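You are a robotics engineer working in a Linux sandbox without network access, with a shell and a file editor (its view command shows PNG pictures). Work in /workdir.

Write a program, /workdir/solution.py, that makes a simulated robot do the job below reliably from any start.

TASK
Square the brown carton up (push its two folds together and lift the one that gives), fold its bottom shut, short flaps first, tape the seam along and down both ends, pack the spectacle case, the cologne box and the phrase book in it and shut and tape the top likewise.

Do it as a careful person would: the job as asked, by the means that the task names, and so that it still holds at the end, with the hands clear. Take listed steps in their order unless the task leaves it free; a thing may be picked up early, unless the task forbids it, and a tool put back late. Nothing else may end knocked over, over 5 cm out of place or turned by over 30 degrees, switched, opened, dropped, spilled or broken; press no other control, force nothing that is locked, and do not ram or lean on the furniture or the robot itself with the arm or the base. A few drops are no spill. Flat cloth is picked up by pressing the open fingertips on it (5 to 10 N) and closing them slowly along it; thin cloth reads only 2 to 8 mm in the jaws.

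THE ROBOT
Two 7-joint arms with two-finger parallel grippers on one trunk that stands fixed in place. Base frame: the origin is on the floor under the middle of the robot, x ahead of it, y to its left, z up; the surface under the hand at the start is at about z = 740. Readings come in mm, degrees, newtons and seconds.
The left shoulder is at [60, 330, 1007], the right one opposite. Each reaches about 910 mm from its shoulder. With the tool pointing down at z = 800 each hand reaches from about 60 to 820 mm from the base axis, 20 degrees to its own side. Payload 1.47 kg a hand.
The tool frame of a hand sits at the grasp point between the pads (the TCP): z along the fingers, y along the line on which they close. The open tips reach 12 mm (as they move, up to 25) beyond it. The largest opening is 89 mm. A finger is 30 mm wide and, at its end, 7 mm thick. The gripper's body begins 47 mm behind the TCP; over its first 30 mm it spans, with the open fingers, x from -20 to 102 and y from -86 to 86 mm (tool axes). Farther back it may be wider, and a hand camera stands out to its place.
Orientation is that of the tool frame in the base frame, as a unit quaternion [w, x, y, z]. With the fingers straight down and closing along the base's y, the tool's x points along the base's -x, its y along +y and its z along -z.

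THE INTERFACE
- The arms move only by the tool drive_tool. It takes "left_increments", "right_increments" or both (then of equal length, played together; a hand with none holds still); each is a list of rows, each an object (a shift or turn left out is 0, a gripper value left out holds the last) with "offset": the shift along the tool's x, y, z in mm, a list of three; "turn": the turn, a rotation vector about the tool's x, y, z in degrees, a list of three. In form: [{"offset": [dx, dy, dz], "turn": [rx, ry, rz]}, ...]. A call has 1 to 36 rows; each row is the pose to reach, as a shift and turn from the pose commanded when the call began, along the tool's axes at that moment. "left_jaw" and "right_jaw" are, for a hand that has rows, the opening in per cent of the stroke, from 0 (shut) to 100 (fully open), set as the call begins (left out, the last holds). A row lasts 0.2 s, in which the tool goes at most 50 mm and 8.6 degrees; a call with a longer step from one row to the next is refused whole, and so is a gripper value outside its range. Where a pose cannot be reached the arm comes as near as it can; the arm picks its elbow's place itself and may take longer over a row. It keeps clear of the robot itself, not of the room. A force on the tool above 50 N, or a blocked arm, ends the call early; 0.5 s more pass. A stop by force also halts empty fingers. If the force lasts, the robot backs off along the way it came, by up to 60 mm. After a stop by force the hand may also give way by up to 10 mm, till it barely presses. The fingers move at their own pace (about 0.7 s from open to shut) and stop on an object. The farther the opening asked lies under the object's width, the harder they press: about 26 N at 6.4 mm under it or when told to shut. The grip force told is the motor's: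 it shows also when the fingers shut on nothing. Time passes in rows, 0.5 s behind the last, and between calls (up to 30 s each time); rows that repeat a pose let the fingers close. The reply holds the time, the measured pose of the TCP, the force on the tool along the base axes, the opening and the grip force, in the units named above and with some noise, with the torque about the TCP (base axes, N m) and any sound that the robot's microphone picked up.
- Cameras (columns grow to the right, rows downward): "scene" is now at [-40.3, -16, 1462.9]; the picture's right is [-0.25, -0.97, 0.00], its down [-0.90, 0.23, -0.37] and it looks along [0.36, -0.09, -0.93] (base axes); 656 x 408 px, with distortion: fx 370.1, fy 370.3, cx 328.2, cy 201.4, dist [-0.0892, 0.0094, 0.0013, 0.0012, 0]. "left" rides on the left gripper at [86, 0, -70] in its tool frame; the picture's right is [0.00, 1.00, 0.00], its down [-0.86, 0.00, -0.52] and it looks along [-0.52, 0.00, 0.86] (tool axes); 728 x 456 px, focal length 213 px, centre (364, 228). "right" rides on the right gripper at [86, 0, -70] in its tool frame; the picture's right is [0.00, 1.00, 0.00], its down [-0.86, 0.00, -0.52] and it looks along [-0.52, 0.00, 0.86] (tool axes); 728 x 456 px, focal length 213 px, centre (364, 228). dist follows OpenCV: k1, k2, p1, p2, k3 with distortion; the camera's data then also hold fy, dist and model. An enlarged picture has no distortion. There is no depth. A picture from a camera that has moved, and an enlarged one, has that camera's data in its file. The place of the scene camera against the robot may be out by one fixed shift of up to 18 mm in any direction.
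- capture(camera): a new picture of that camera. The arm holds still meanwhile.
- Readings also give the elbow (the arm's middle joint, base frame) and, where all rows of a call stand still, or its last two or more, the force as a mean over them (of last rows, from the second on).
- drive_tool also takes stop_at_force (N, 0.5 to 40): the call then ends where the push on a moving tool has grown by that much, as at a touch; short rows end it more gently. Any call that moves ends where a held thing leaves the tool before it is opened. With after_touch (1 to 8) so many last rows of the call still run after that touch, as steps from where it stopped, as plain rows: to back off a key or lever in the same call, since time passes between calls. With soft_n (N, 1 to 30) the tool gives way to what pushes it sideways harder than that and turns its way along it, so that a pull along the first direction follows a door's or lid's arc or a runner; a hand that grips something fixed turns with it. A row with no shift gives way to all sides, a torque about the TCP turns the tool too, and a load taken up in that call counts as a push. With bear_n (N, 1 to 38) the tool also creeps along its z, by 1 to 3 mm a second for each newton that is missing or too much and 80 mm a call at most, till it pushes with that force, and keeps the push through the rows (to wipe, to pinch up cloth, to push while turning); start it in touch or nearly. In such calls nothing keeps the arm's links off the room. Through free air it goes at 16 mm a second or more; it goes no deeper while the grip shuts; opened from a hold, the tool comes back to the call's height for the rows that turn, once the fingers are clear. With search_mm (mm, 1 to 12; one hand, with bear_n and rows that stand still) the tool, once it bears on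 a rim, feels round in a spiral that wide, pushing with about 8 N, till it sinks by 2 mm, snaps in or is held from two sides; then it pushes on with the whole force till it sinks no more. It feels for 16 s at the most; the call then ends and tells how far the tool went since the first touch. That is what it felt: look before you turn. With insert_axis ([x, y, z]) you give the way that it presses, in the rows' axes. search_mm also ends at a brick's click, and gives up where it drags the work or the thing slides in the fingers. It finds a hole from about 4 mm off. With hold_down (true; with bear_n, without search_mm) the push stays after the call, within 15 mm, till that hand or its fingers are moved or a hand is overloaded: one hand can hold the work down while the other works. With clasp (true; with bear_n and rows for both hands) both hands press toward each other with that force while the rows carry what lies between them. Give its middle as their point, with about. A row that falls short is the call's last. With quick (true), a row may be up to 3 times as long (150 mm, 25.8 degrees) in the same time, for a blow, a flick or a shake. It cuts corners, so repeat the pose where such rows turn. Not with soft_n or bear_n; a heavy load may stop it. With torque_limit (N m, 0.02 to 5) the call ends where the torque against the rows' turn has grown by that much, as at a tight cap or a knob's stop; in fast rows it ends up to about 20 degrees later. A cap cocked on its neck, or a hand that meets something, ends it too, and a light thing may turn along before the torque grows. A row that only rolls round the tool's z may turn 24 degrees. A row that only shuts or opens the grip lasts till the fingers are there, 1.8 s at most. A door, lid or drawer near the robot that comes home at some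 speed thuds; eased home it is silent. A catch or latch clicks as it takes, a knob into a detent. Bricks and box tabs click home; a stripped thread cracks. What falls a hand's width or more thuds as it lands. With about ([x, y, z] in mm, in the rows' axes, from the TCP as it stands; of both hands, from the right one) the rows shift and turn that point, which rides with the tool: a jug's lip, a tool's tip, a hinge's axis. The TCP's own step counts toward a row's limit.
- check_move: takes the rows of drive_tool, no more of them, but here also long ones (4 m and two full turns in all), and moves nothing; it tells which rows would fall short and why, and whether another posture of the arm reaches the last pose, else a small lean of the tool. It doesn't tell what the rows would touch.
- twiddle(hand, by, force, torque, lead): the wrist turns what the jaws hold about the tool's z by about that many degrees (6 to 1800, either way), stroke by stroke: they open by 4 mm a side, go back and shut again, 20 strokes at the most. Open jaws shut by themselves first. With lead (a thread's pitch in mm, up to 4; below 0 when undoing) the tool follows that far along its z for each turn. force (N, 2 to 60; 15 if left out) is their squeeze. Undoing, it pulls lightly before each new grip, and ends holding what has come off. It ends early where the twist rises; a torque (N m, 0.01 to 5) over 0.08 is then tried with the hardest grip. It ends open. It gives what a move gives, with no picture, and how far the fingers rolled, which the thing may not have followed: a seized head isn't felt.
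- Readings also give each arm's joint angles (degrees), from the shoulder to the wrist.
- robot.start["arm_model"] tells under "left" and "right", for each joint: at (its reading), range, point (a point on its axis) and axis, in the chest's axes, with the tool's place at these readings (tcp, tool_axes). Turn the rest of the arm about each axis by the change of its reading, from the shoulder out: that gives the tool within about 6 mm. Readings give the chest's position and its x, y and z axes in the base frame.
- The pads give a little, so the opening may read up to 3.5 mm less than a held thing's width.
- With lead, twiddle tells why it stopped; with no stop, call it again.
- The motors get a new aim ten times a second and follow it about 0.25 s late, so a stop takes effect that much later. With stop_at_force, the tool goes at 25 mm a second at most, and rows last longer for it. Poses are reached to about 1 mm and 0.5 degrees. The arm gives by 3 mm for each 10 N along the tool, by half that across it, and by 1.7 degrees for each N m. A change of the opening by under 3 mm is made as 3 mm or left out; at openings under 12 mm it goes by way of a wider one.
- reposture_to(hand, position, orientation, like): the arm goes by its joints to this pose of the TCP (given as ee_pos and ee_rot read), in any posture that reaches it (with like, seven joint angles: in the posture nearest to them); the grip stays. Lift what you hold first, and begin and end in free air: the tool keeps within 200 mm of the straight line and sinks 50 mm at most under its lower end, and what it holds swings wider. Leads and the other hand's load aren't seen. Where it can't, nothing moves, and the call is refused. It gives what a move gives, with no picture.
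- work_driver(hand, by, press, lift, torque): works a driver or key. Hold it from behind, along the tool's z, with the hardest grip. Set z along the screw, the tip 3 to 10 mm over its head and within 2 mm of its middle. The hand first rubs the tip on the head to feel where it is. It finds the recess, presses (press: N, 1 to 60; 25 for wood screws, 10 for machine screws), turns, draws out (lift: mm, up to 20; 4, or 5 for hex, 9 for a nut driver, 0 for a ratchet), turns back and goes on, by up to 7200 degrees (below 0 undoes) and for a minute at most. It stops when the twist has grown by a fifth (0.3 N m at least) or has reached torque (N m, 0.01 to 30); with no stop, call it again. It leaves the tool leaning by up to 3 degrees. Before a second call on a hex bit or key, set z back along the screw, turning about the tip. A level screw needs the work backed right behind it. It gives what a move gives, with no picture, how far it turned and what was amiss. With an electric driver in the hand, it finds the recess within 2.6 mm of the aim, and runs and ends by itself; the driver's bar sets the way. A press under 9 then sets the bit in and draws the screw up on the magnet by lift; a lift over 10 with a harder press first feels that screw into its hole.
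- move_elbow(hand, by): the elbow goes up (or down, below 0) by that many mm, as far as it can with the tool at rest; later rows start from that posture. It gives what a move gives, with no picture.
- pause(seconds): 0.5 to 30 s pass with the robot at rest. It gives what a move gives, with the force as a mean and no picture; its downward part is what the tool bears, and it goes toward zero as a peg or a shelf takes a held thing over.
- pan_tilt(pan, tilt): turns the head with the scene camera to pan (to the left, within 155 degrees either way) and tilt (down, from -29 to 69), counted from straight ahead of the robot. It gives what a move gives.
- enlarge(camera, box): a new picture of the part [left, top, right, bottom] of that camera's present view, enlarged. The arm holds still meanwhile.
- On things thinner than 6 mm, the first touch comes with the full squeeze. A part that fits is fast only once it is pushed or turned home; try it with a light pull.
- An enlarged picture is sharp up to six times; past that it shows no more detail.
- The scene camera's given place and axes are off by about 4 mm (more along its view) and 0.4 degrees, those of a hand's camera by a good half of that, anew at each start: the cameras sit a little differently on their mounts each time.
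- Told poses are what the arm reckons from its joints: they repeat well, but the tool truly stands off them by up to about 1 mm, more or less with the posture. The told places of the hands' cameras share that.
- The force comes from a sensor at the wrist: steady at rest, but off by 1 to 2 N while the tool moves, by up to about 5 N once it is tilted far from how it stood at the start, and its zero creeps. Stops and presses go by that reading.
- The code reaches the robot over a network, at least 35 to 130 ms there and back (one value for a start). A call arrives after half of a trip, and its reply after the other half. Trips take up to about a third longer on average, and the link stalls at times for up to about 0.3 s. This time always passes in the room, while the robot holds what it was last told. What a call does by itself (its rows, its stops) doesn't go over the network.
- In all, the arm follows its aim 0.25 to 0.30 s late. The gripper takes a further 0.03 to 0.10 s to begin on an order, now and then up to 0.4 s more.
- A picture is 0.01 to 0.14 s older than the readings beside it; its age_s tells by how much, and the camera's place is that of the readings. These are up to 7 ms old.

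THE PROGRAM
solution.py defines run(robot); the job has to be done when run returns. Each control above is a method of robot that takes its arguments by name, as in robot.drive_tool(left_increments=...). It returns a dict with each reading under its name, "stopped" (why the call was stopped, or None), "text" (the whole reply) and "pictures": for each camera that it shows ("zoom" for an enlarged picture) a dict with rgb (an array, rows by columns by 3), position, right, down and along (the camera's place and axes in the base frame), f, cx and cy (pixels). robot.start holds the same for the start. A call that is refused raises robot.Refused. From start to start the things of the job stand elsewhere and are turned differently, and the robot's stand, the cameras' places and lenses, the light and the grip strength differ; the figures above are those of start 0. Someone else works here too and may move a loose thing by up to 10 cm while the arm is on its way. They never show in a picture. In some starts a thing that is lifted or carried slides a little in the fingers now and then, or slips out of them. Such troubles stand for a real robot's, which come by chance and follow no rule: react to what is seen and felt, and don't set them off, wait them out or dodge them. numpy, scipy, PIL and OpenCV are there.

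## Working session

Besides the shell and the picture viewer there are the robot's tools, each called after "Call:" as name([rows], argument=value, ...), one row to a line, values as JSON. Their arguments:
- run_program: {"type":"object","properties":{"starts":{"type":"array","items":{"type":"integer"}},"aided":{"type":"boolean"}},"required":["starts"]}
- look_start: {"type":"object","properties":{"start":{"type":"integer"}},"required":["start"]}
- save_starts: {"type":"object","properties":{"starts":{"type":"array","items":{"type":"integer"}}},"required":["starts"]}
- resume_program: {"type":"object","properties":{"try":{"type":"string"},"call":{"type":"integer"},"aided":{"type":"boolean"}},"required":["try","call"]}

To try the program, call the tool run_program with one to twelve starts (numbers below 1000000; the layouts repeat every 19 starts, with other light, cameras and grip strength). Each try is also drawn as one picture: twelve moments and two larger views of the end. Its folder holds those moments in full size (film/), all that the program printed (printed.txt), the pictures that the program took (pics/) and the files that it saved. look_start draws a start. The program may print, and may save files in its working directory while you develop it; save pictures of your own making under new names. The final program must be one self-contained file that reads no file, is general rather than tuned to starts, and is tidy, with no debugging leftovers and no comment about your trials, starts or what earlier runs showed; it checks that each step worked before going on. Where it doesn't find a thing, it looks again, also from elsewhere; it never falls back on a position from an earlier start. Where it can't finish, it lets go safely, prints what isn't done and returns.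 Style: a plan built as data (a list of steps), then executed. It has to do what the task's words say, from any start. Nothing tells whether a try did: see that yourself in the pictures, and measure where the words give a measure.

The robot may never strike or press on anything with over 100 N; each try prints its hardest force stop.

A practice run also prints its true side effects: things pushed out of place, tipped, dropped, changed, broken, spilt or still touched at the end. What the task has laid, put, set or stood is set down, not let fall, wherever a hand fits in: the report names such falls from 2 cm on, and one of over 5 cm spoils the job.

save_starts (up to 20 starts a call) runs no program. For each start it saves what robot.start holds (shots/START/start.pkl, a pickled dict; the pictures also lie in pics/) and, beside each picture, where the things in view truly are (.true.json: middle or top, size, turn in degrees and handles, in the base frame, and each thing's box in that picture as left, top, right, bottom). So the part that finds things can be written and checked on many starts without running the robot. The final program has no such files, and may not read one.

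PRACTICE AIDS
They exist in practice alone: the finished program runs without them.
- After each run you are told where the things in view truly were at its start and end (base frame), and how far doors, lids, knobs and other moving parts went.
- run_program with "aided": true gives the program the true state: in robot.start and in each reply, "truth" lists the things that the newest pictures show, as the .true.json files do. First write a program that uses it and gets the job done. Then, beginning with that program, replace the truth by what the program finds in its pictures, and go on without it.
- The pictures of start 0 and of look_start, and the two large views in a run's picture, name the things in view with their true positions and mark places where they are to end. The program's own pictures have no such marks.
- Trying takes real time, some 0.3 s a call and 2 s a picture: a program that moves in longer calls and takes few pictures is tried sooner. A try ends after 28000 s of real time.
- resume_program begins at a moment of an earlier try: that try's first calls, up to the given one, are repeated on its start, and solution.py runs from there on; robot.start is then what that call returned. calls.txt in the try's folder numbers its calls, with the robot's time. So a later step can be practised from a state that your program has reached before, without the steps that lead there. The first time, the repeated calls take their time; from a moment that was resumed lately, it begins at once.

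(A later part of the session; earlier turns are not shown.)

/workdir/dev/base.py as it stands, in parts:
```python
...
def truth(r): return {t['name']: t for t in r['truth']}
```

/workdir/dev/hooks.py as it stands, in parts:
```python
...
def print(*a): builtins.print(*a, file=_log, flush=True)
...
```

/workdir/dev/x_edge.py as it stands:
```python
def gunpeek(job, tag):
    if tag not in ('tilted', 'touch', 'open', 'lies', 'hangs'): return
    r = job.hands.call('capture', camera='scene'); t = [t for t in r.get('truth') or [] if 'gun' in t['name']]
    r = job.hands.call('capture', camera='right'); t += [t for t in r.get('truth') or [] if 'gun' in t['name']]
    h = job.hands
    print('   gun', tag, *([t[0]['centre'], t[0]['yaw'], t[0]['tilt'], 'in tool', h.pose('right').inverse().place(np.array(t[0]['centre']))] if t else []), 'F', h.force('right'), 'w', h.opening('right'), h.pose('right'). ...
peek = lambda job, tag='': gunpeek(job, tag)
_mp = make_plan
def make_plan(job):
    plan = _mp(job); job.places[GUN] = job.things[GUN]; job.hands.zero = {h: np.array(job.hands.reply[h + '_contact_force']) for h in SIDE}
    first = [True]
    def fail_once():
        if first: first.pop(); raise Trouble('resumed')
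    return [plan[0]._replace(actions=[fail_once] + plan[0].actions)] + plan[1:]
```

```bash
cd /workdir; grep -v "see spec\|see colo\|see phrase" runs/081_start158/log.txt | cut -c1-170 | head -50
```

```text
== 4 tape the bottom call 142 t 300
Could not tape the bottom: resumed.
   144 r q [-42 -38  -5 123  -3  95 -46] fault 0.11
   see bottom folded [s] at [ 401.1 -248.4] -1.4 bend 5 misfit 0.03 moved 7
   see tape gun [s] at [1218.  -807.7] 135.5 bend -0 misfit 1.00 moved 572 err [1025.8 -420.6] -43.5
   see overturned tape gun [s] at [ 615.2 -984. ] -68.5 bend -0 misfit 0.43 moved 399
   see tape gun on its belly [s] at [ 433.6 -741.5] 89.0 bend 11 misfit 0.25 moved 296
   see tape gun on its back [s] at [ 483.3 -712.5] 101.5 bend 4 misfit 0.22 moved 238
   see tape gun on its roll [s] at [ 515.6 -732.6] 81.7 bend -0 misfit 0.18 moved 223
   see tape gun [s] at [ 701.1 -573.4] 116.3 bend 0 misfit 1.00 moved 22 err [ 460.8 -200.5] 27.3
   see overturned tape gun [s] at [ 477.9 -960.9] -150.2 bend 4 misfit 0.27 moved 425
   see tape gun on its belly [s] at [ 454.6 -772. ] 90.4 bend 14 misfit 0.29 moved 295
   see tape gun on its back [s] at [ 532.7 -743. ] 86.1 bend 0 misfit 0.12 moved 217
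   see tape gun on its roll [s] at [ 622.5 -805.8] 27.0 bend 2 misfit 0.16 moved 224
   see tape gun [s] at [ 436.2 -470.5] -92.1 bend 0 misfit 1.00 moved 280 err [233.6 191. ] -1.1
   see overturned tape gun [s] at [ 366.6 -832.5] 151.1 bend 0 misfit 0.06 moved 402
   see tape gun on its belly [s] at [ 704.9 -947.1] -40.8 bend -0 misfit 0.16 moved 356
   see tape gun on its back [s] at [ 469.3 -715.3] 126.5 bend 0 misfit 0.07 moved 252
   see tape gun on its roll [s] at [ 499.2 -922. ] -67.5 bend 0 misfit 0.03 moved 381
   see tape gun [s] at [ 548.6 -545.4] 136.2 bend -0 misfit 1.00 moved 148 err [ 358.  -157.5] -42.8
   see overturned tape gun [s] at [ 626.3 -953.5] -66.3 bend 1 misfit 0.44 moved 367
   see tape gun on its belly [s] at [ 451.8 -720.2] 77.7 bend -0 misfit 0.23 moved 269
   see tape gun on its back [s] at [ 486.6 -694.9] 103.8 bend 0 misfit 0.20 moved 227
   see tape gun on its roll [s] at [ 514.2 -710.8] 86.8 bend -0 misfit 0.16 moved 211
   158 l q [ 42  -7   4 106 -24  61  55] fault 0.14
   see tape gun [l] at [ 562.5 -898.3] -84.6 bend 0 misfit 1.00 moved 331 err [ 341.3 -229.7] 6.4
   see overturned tape gun [l] at [  682.6 -1117.3] -73.3 bend 0 misfit 1.00 moved 526 err [ 287.6 -865.8] -71.3
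   see tape gun on its belly [l] at [  775.5 -1168.5] -70.5 bend 0 misfit 1.00 moved 583 err [ 380.5 -917. ] -68.5
   see tape gun on its back [l] at [  768.  -1217.3] -91.1 bend -0 misfit 1.00 moved 631 err [ 373.  -965.8] -89.1
   see tape gun on its roll [l] at [  663.1 -1020.3] -61.7 bend -0 misfit 1.00 moved 429 err [ 268.1 -768.8] -59.7
   163 r q [-28 -30   4 129  17  54 -30] fault 0.06
   166 >> heard: thud
   see tape gun [r] at [ 523.9 -489.3] 33.1 bend 5 misfit 0.03 moved 194 err [ 4.  -0.4] 1.1
   see overturned tape gun [r] at [ 360.7 -385.8] 62.7 bend -2 misfit 0.41 moved 387 err [ -34.3 -134.3] 64.7
   see tape gun on its belly [r] at [ 449.  -420.5] 42.0 bend 10 misfit 0.36 moved 295 err [  54. -169.] 44.0
   see tape gun on its back [r] at [ 466.4 -494.4] 39.9 bend -0 misfit 0.22 moved 243 err [  71.4 -242.9] 41.9
   see tape gun on its roll [r] at [ 458.9 -487.1] 46.4 bend 12 misfit 0.37 moved 253 err [  63.9 -235.6] 48.4
   168 l q [ 35 -13  -2 112  28  65 113] fault 0.07
   169 r q [-38 -10   0 103  26 105  55] fault 0.10
   see bottom taped [lr] at [ 393.8 -247.7] -0.6 bend 3 misfit 0.06 moved 7 err [-1.2  3.8] 1.4
   tape left [0 0 1 0 4 2 5 0 4]
   176 l q [-42 -38  -5 123  -3  95 -46] fault 0.17
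   180 r q [ -59  -23   -6  122   41   89 -102] fault 0.67
   see tape gun [r] at [ 522.9 -488.3] 32.9 bend 3 misfit 0.02 moved 1 err [2.8 0.9] 0.9
   inhand tape gun [-0.8  0.9 -0.1] 0.4 misfit 0.03 true centre [ 35.5 -17.1  38.6]
   193 r q [-26 -17   4  94   1 103 -20] fault 0.13
   194 l q [ 42 -48  13 157   0  13  12] fault 0.20
   see bottom folded [lr] at [ 398.6 -253.1] -1.4 bend 3 misfit 0.04 moved 5 err [ 3.6 -1.6] 0.6
   inhand tape gun [-0.4  0.5 -2.8] -2.3 misfit 0.04 true centre [ 33.9 -16.6  39.3]
lift -1
```

```bash
cd /workdir; python3 - <<'E'
import json
for l in list(open('/workdir/runs/081_start158/truth.jsonl'))[:9]:
    x=json.loads(l); print(x['n'],[(t['centre'],t['tilt']) for t in x['truth'] if 'gun' in t['name']])
E
sed -n 158,170p runs/078_start158/calls.txt;  dev/build quiet from=78:4 s=158 to=6 extra=dev/x_edge.py
```

```text
149 [([258.0, -522.0, 1081.0], 51)]
151 [([258.0, -522.0, 1081.0], 51)]
153 [([258.0, -522.0, 1081.0], 51)]
155 [([258.0, -522.0, 1081.0], 51)]
157 [([258.0, -522.0, 1081.0], 51)]
162 [([258.0, -523.0, 1081.0], 51)]
167 [([374.0, -524.0, 769.0], 0)]
173 [([374.0, -524.0, 769.0], 0)]
174 [([374.0, -524.0, 769.0], 0)]
158 295.8 s drive_tool
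159 297.2 s drive_tool
160 299.7 s drive_tool
161 303.1 s drive_tool
162 305.0 s reposture_to
163 305.1 s check_move
164 305.9 s drive_tool
165 306.7 s drive_tool
166 307.8 s pan_tilt
167 307.8 s capture
168 309.5 s pan_tilt
169 309.6 s capture
170 311.1 s pan_tilt
resume 078_start158 142
```

Call:
resume_program(try="078_start158", call=164, aided=true)

```text
start 158: the program ran to its end; ended at 513 s after 120 calls; force stops 0; side effects: none; picture: runs/082_start158/film.png
truly, at the start (base frame, mm): brown carton middle [523.0, -201.0, 742.0], turned -89.0 degrees; spectacle case middle [407.0, 57.0, 757.0], turned 166.0 degrees; brown carton inside top [481.0, -201.0, 813.0], turned -89.0 degrees; cologne box middle [552.0, 103.0, 758.0], turned 152.0 degrees; phrase book middle [676.0, -10.0, 753.0], turned 25.0 degrees; brown carton back bottom flap middle [441.0, -342.0, 751.0], turned to 0.0 degrees (shut 90.0, open 0.0); brown carton front bottom flap middle [440.0, -202.0, 742.0], turned to 0.0 degrees (shut 90.0, open 0.0); brown carton left bottom flap middle [443.0, -167.0, 748.0], turned to 0.0 degrees (shut 90.0, open 0.0); brown carton back wall middle [525.0, -341.0, 751.0], turned to 178.0 degrees (shut 90.0, open 0.0); brown carton left wall middle [523.0, -166.0, 748.0], turned to 2.0 degrees (shut 90.0, open 0.0); brown carton back top flap middle [609.0, -340.0, 751.0], turned to 0.0 degrees (shut 90.0, open 0.0); brown carton front top flap middle [607.0, -200.0, 742.0], turned to 0.0 degrees (shut 90.0, open 0.0); brown carton left top flap middle [603.0, -165.0, 748.0], turned to 0.0 degrees (shut 90.0, open 0.0); grey paperback book middle [830.0, 320.0, 1055.0], turned -84.0 degrees
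truly, at the end (base frame, mm): brown carton middle [323.0, -248.0, 859.0], turned -92.0 degrees; spectacle case middle [407.0, 57.0, 757.0], turned 166.0 degrees; brown carton inside top [394.0, -250.0, 901.0], turned -92.0 degrees; cologne box middle [552.0, 103.0, 758.0], turned 152.0 degrees; phrase book middle [676.0, -10.0, 753.0], turned 25.0 degrees; brown carton left bottom flap middle [395.0, -182.0, 899.0], turned to 96.9 degrees (shut 90.0, open 0.0); brown carton right bottom flap middle [394.0, -325.0, 899.0], turned to 96.4 degrees (shut 90.0, open 0.0); brown carton left wall middle [398.0, -147.0, 859.0], turned to 87.2 degrees (shut 90.0, open 0.0); brown carton right wall middle [391.0, -360.0, 859.0], turned to 87.2 degrees (shut 90.0, open 0.0); brown carton front bottom flap middle [358.0, -249.0, 907.0], turned to 90.5 degrees (shut 90.0, open 0.0); brown carton back bottom flap middle [430.0, -258.0, 907.0], turned to 90.5 degrees (shut 90.0, open 0.0); brown carton back wall middle [466.0, -259.0, 859.0], turned to 92.8 degrees (shut 90.0, open 0.0); brown carton left top flap middle [398.0, -147.0, 779.0], turned to 0.0 degrees (shut 90.0, open 0.0); brown carton right top flap middle [391.0, -360.0, 779.0], turned to 0.0 degrees (shut 90.0, open 0.0); brown carton back top flap middle [465.0, -259.0, 775.0], turned to 1.2 degrees (shut 90.0, open 0.0); brown carton front top flap middle [323.0, -248.0, 775.0], turned to 0.2 degrees (shut 90.0, open 0.0)
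truly, parts that move: brown carton back bottom flap turns from 90 (shut) to 0 (open) degrees: 0 at the start, 0 to 90.5 on the way, 90.5 at the end; brown carton front bottom flap turns from 90 (shut) to 0 (open) degrees: 0 at the start, 0 to 90.5 on the way, 90.5 at the end; brown carton left bottom flap turns from 90 (shut) to 0 (open) degrees: 0 at the start, 0 to 96.9 on the way, 96.9 at the end; brown carton back wall turns from 90 (shut) to 0 (open) degrees: 178 at the start, 92.8 to 178 on the way, 92.8 at the end; brown carton left wall turns from 90 (shut) to 0 (open) degrees: 2 at the start, 2 to 87.2 on the way, 87.2 at the end; brown carton back top flap turns from 90 (shut) to 0 (open) degrees: 0 at the start, 0 to 2 on the way, 1.2 at the end; brown carton front top flap turns from 90 (shut) to 0 (open) degrees: 0 at the start, -1 to 1.1 on the way, 0.2 at the end; brown carton left top flap turns from 90 (shut) to 0 (open) degrees: 0 at the start, 0 to 0 on the way, 0 at the end
```

```bash
cd /workdir; grep -v "see spec\|see colo\|see phrase" runs/082_start158/log.txt | cut -c1-150 | head -42
```

```text
== 4 tape the bottom call 142 t 307
Could not tape the bottom: resumed.
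   see bottom folded [s] at [ 401.1 -248.1] -2.5 bend 5 misfit 0.03 moved 7
   see tape gun [s] at [1218.  -807.7] 135.5 bend -0 misfit 1.00 moved 572 err [1023.8 -419.6] -44.5
   see overturned tape gun [s] at [ 467.  -948.4] -145.2 bend 15 misfit 0.43 moved 420
   see tape gun on its belly [s] at [ 445.6 -750.4] 87.0 bend 3 misfit 0.26 moved 290
   see tape gun on its back [s] at [ 494.7 -727.6] 99.8 bend 0 misfit 0.22 moved 237
   see tape gun on its roll [s] at [ 528.1 -740.8] 79.6 bend 10 misfit 0.18 moved 219
   see tape gun [s] at [ 686.8 -573.4] 123.1 bend 0 misfit 1.00 moved 19 err [ 461.9 -196.4] 33.1
   see overturned tape gun [s] at [ 491.7 -967.5] -145.5 bend 0 misfit 0.16 moved 424
   see tape gun on its belly [s] at [ 461.8 -772.5] 87.9 bend 30 misfit 0.27 moved 290
   see tape gun on its back [s] at [ 543.6 -747. ] 84.9 bend 0 misfit 0.08 moved 213
   see tape gun on its roll [s] at [ 618.9 -895.8] -23.1 bend -0 misfit 0.09 moved 312
   see tape gun [s] at [ 439.3 -470.8] -91.9 bend -0 misfit 1.00 moved 277 err [234.3 191.9] -1.9
   see overturned tape gun [s] at [ 376.7 -845.8] 153.2 bend -0 misfit 0.05 moved 402
   see tape gun on its belly [s] at [ 253.9 -820.2] 173.9 bend 0 misfit 0.17 moved 491
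   see tape gun on its back [s] at [ 480.5 -722.6] 124.5 bend 0 misfit 0.06 moved 246
   see tape gun on its roll [s] at [ 510.5 -928.6] -67.1 bend 0 misfit 0.03 moved 381
   see tape gun [s] at [ 885.3 -912.3] -41.6 bend 0 misfit 1.00 moved 376 err [ 552.9 -257.8] -41.6
   see overturned tape gun [s] at [ 632.3 -969.3] -67.9 bend 0 misfit 0.44 moved 382
   see tape gun on its belly [s] at [ 465.4 -729.8] 76.5 bend 0 misfit 0.25 moved 263
   see tape gun on its back [s] at [ 501.5 -701.1] 101.9 bend 0 misfit 0.20 moved 217
   see tape gun on its roll [s] at [ 530.1 -721.1] 84.1 bend 9 misfit 0.17 moved 205
   153 l q [ 43  -7   3 107 -24  60  55] fault 0.14
   see tape gun [l] at [ 560.2 -902. ] -84.4 bend -0 misfit 1.00 moved 336 err [ 336.5 -233.3] 5.6
   see overturned tape gun [l] at [  722.6 -1117.4] -64.8 bend -0 misfit 1.00 moved 527 err [ 327.6 -865.9] -62.8
   see tape gun on its belly [l] at [  773.2 -1252.4] -83.3 bend 0 misfit 1.00 moved 666 err [  378.2 -1000.9] -81.3
   see tape gun on its back [l] at [  768.  -1217.3] -91.1 bend -0 misfit 1.00 moved 631 err [ 373.  -965.8] -89.1
   see tape gun on its roll [l] at [  663.1 -1020.3] -61.7 bend -0 misfit 1.00 moved 429 err [ 268.1 -768.8] -59.7
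   158 r q [-27 -30   4 129  17  54 -30] fault 0.06
   161 >> heard: thud, thud
   see tape gun [r] at [ 628.6 -480.7] 23.3 bend 0 misfit 0.02 moved 126 err [4.8 0.4] 0.3
   see overturned tape gun [r] at [ 495.7 -341.6] 52.3 bend 16 misfit 0.47 moved 316 err [100.7 -90.1] 54.3
   see tape gun on its belly [r] at [ 559.7 -401.2] 32.5 bend 0 misfit 0.41 moved 230 err [ 164.7 -149.7] 34.5
   see tape gun on its back [r] at [ 537.9 -482.6] 32.7 bend 4 misfit 0.34 moved 186 err [ 142.9 -231.1] 34.7
   see tape gun on its roll [r] at [ 543.3 -472.7] 36.8 bend -10 misfit 0.48 moved 188 err [ 148.3 -221.2] 38.8
   163 l q [ 36 -12  -3 111  29  66 111] fault 0.07
   164 r q [-39 -11   0 104  26 105  56] fault 0.10
   see bottom taped [lr] at [ 394.3 -249.2] 0.0 bend 16 misfit 0.06 moved 7 err [-0.7  2.3] 2.0
   tape left [ 0 -1 -1  0 -1  0 15  0  2]
   171 l q [-42 -38  -5 123  -3  95 -47] fault 0.17
   175 r q [-35 -26  -9 128  41  65 -81] fault 0.65
```

```bash
cd /workdir; ls; ls dev; wc -l src/*.py
```

```text
dev
pics
runs
shots
solution.py
src
start0
aik.py
base.py
build
bx
devbase.py
do
dry.py
e1.py
e10.py
e11.py
e12.py
e13.py
e14.py
e15.py
e16.py
e2.py
e3.py
e4.py
e5.py
e6.py
e7.py
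e8.py
e9.py
ed.py
ends.py
endview.py
g
gunlib.py
gunset.pkl
gunset.py
guntruth
hooks.py
kin.py
lay.py
layouts.pkl
layouts.py
looks.py
m
offline.py
pic.py
r
sq_exp.py
survey_test.py
t_dry.py
t_flip.py
t_inhand.py
t_moved.py
t_over.py
t_pack.py
t_survey.py
t_tape.py
topview.py
truth_eyes.py
x_118.py
x_draw.py
x_drop.py
x_drop1.py
x_edge.py
x_ends.py
x_flip.py
x_roll.py
x_tmp.py
  160 src/1_geom.py
  360 src/2_arms.py
  148 src/3_shapes.py
  246 src/4_eyes.py
  162 src/5_poses.py
  700 src/6_job.py
 1776 total
```

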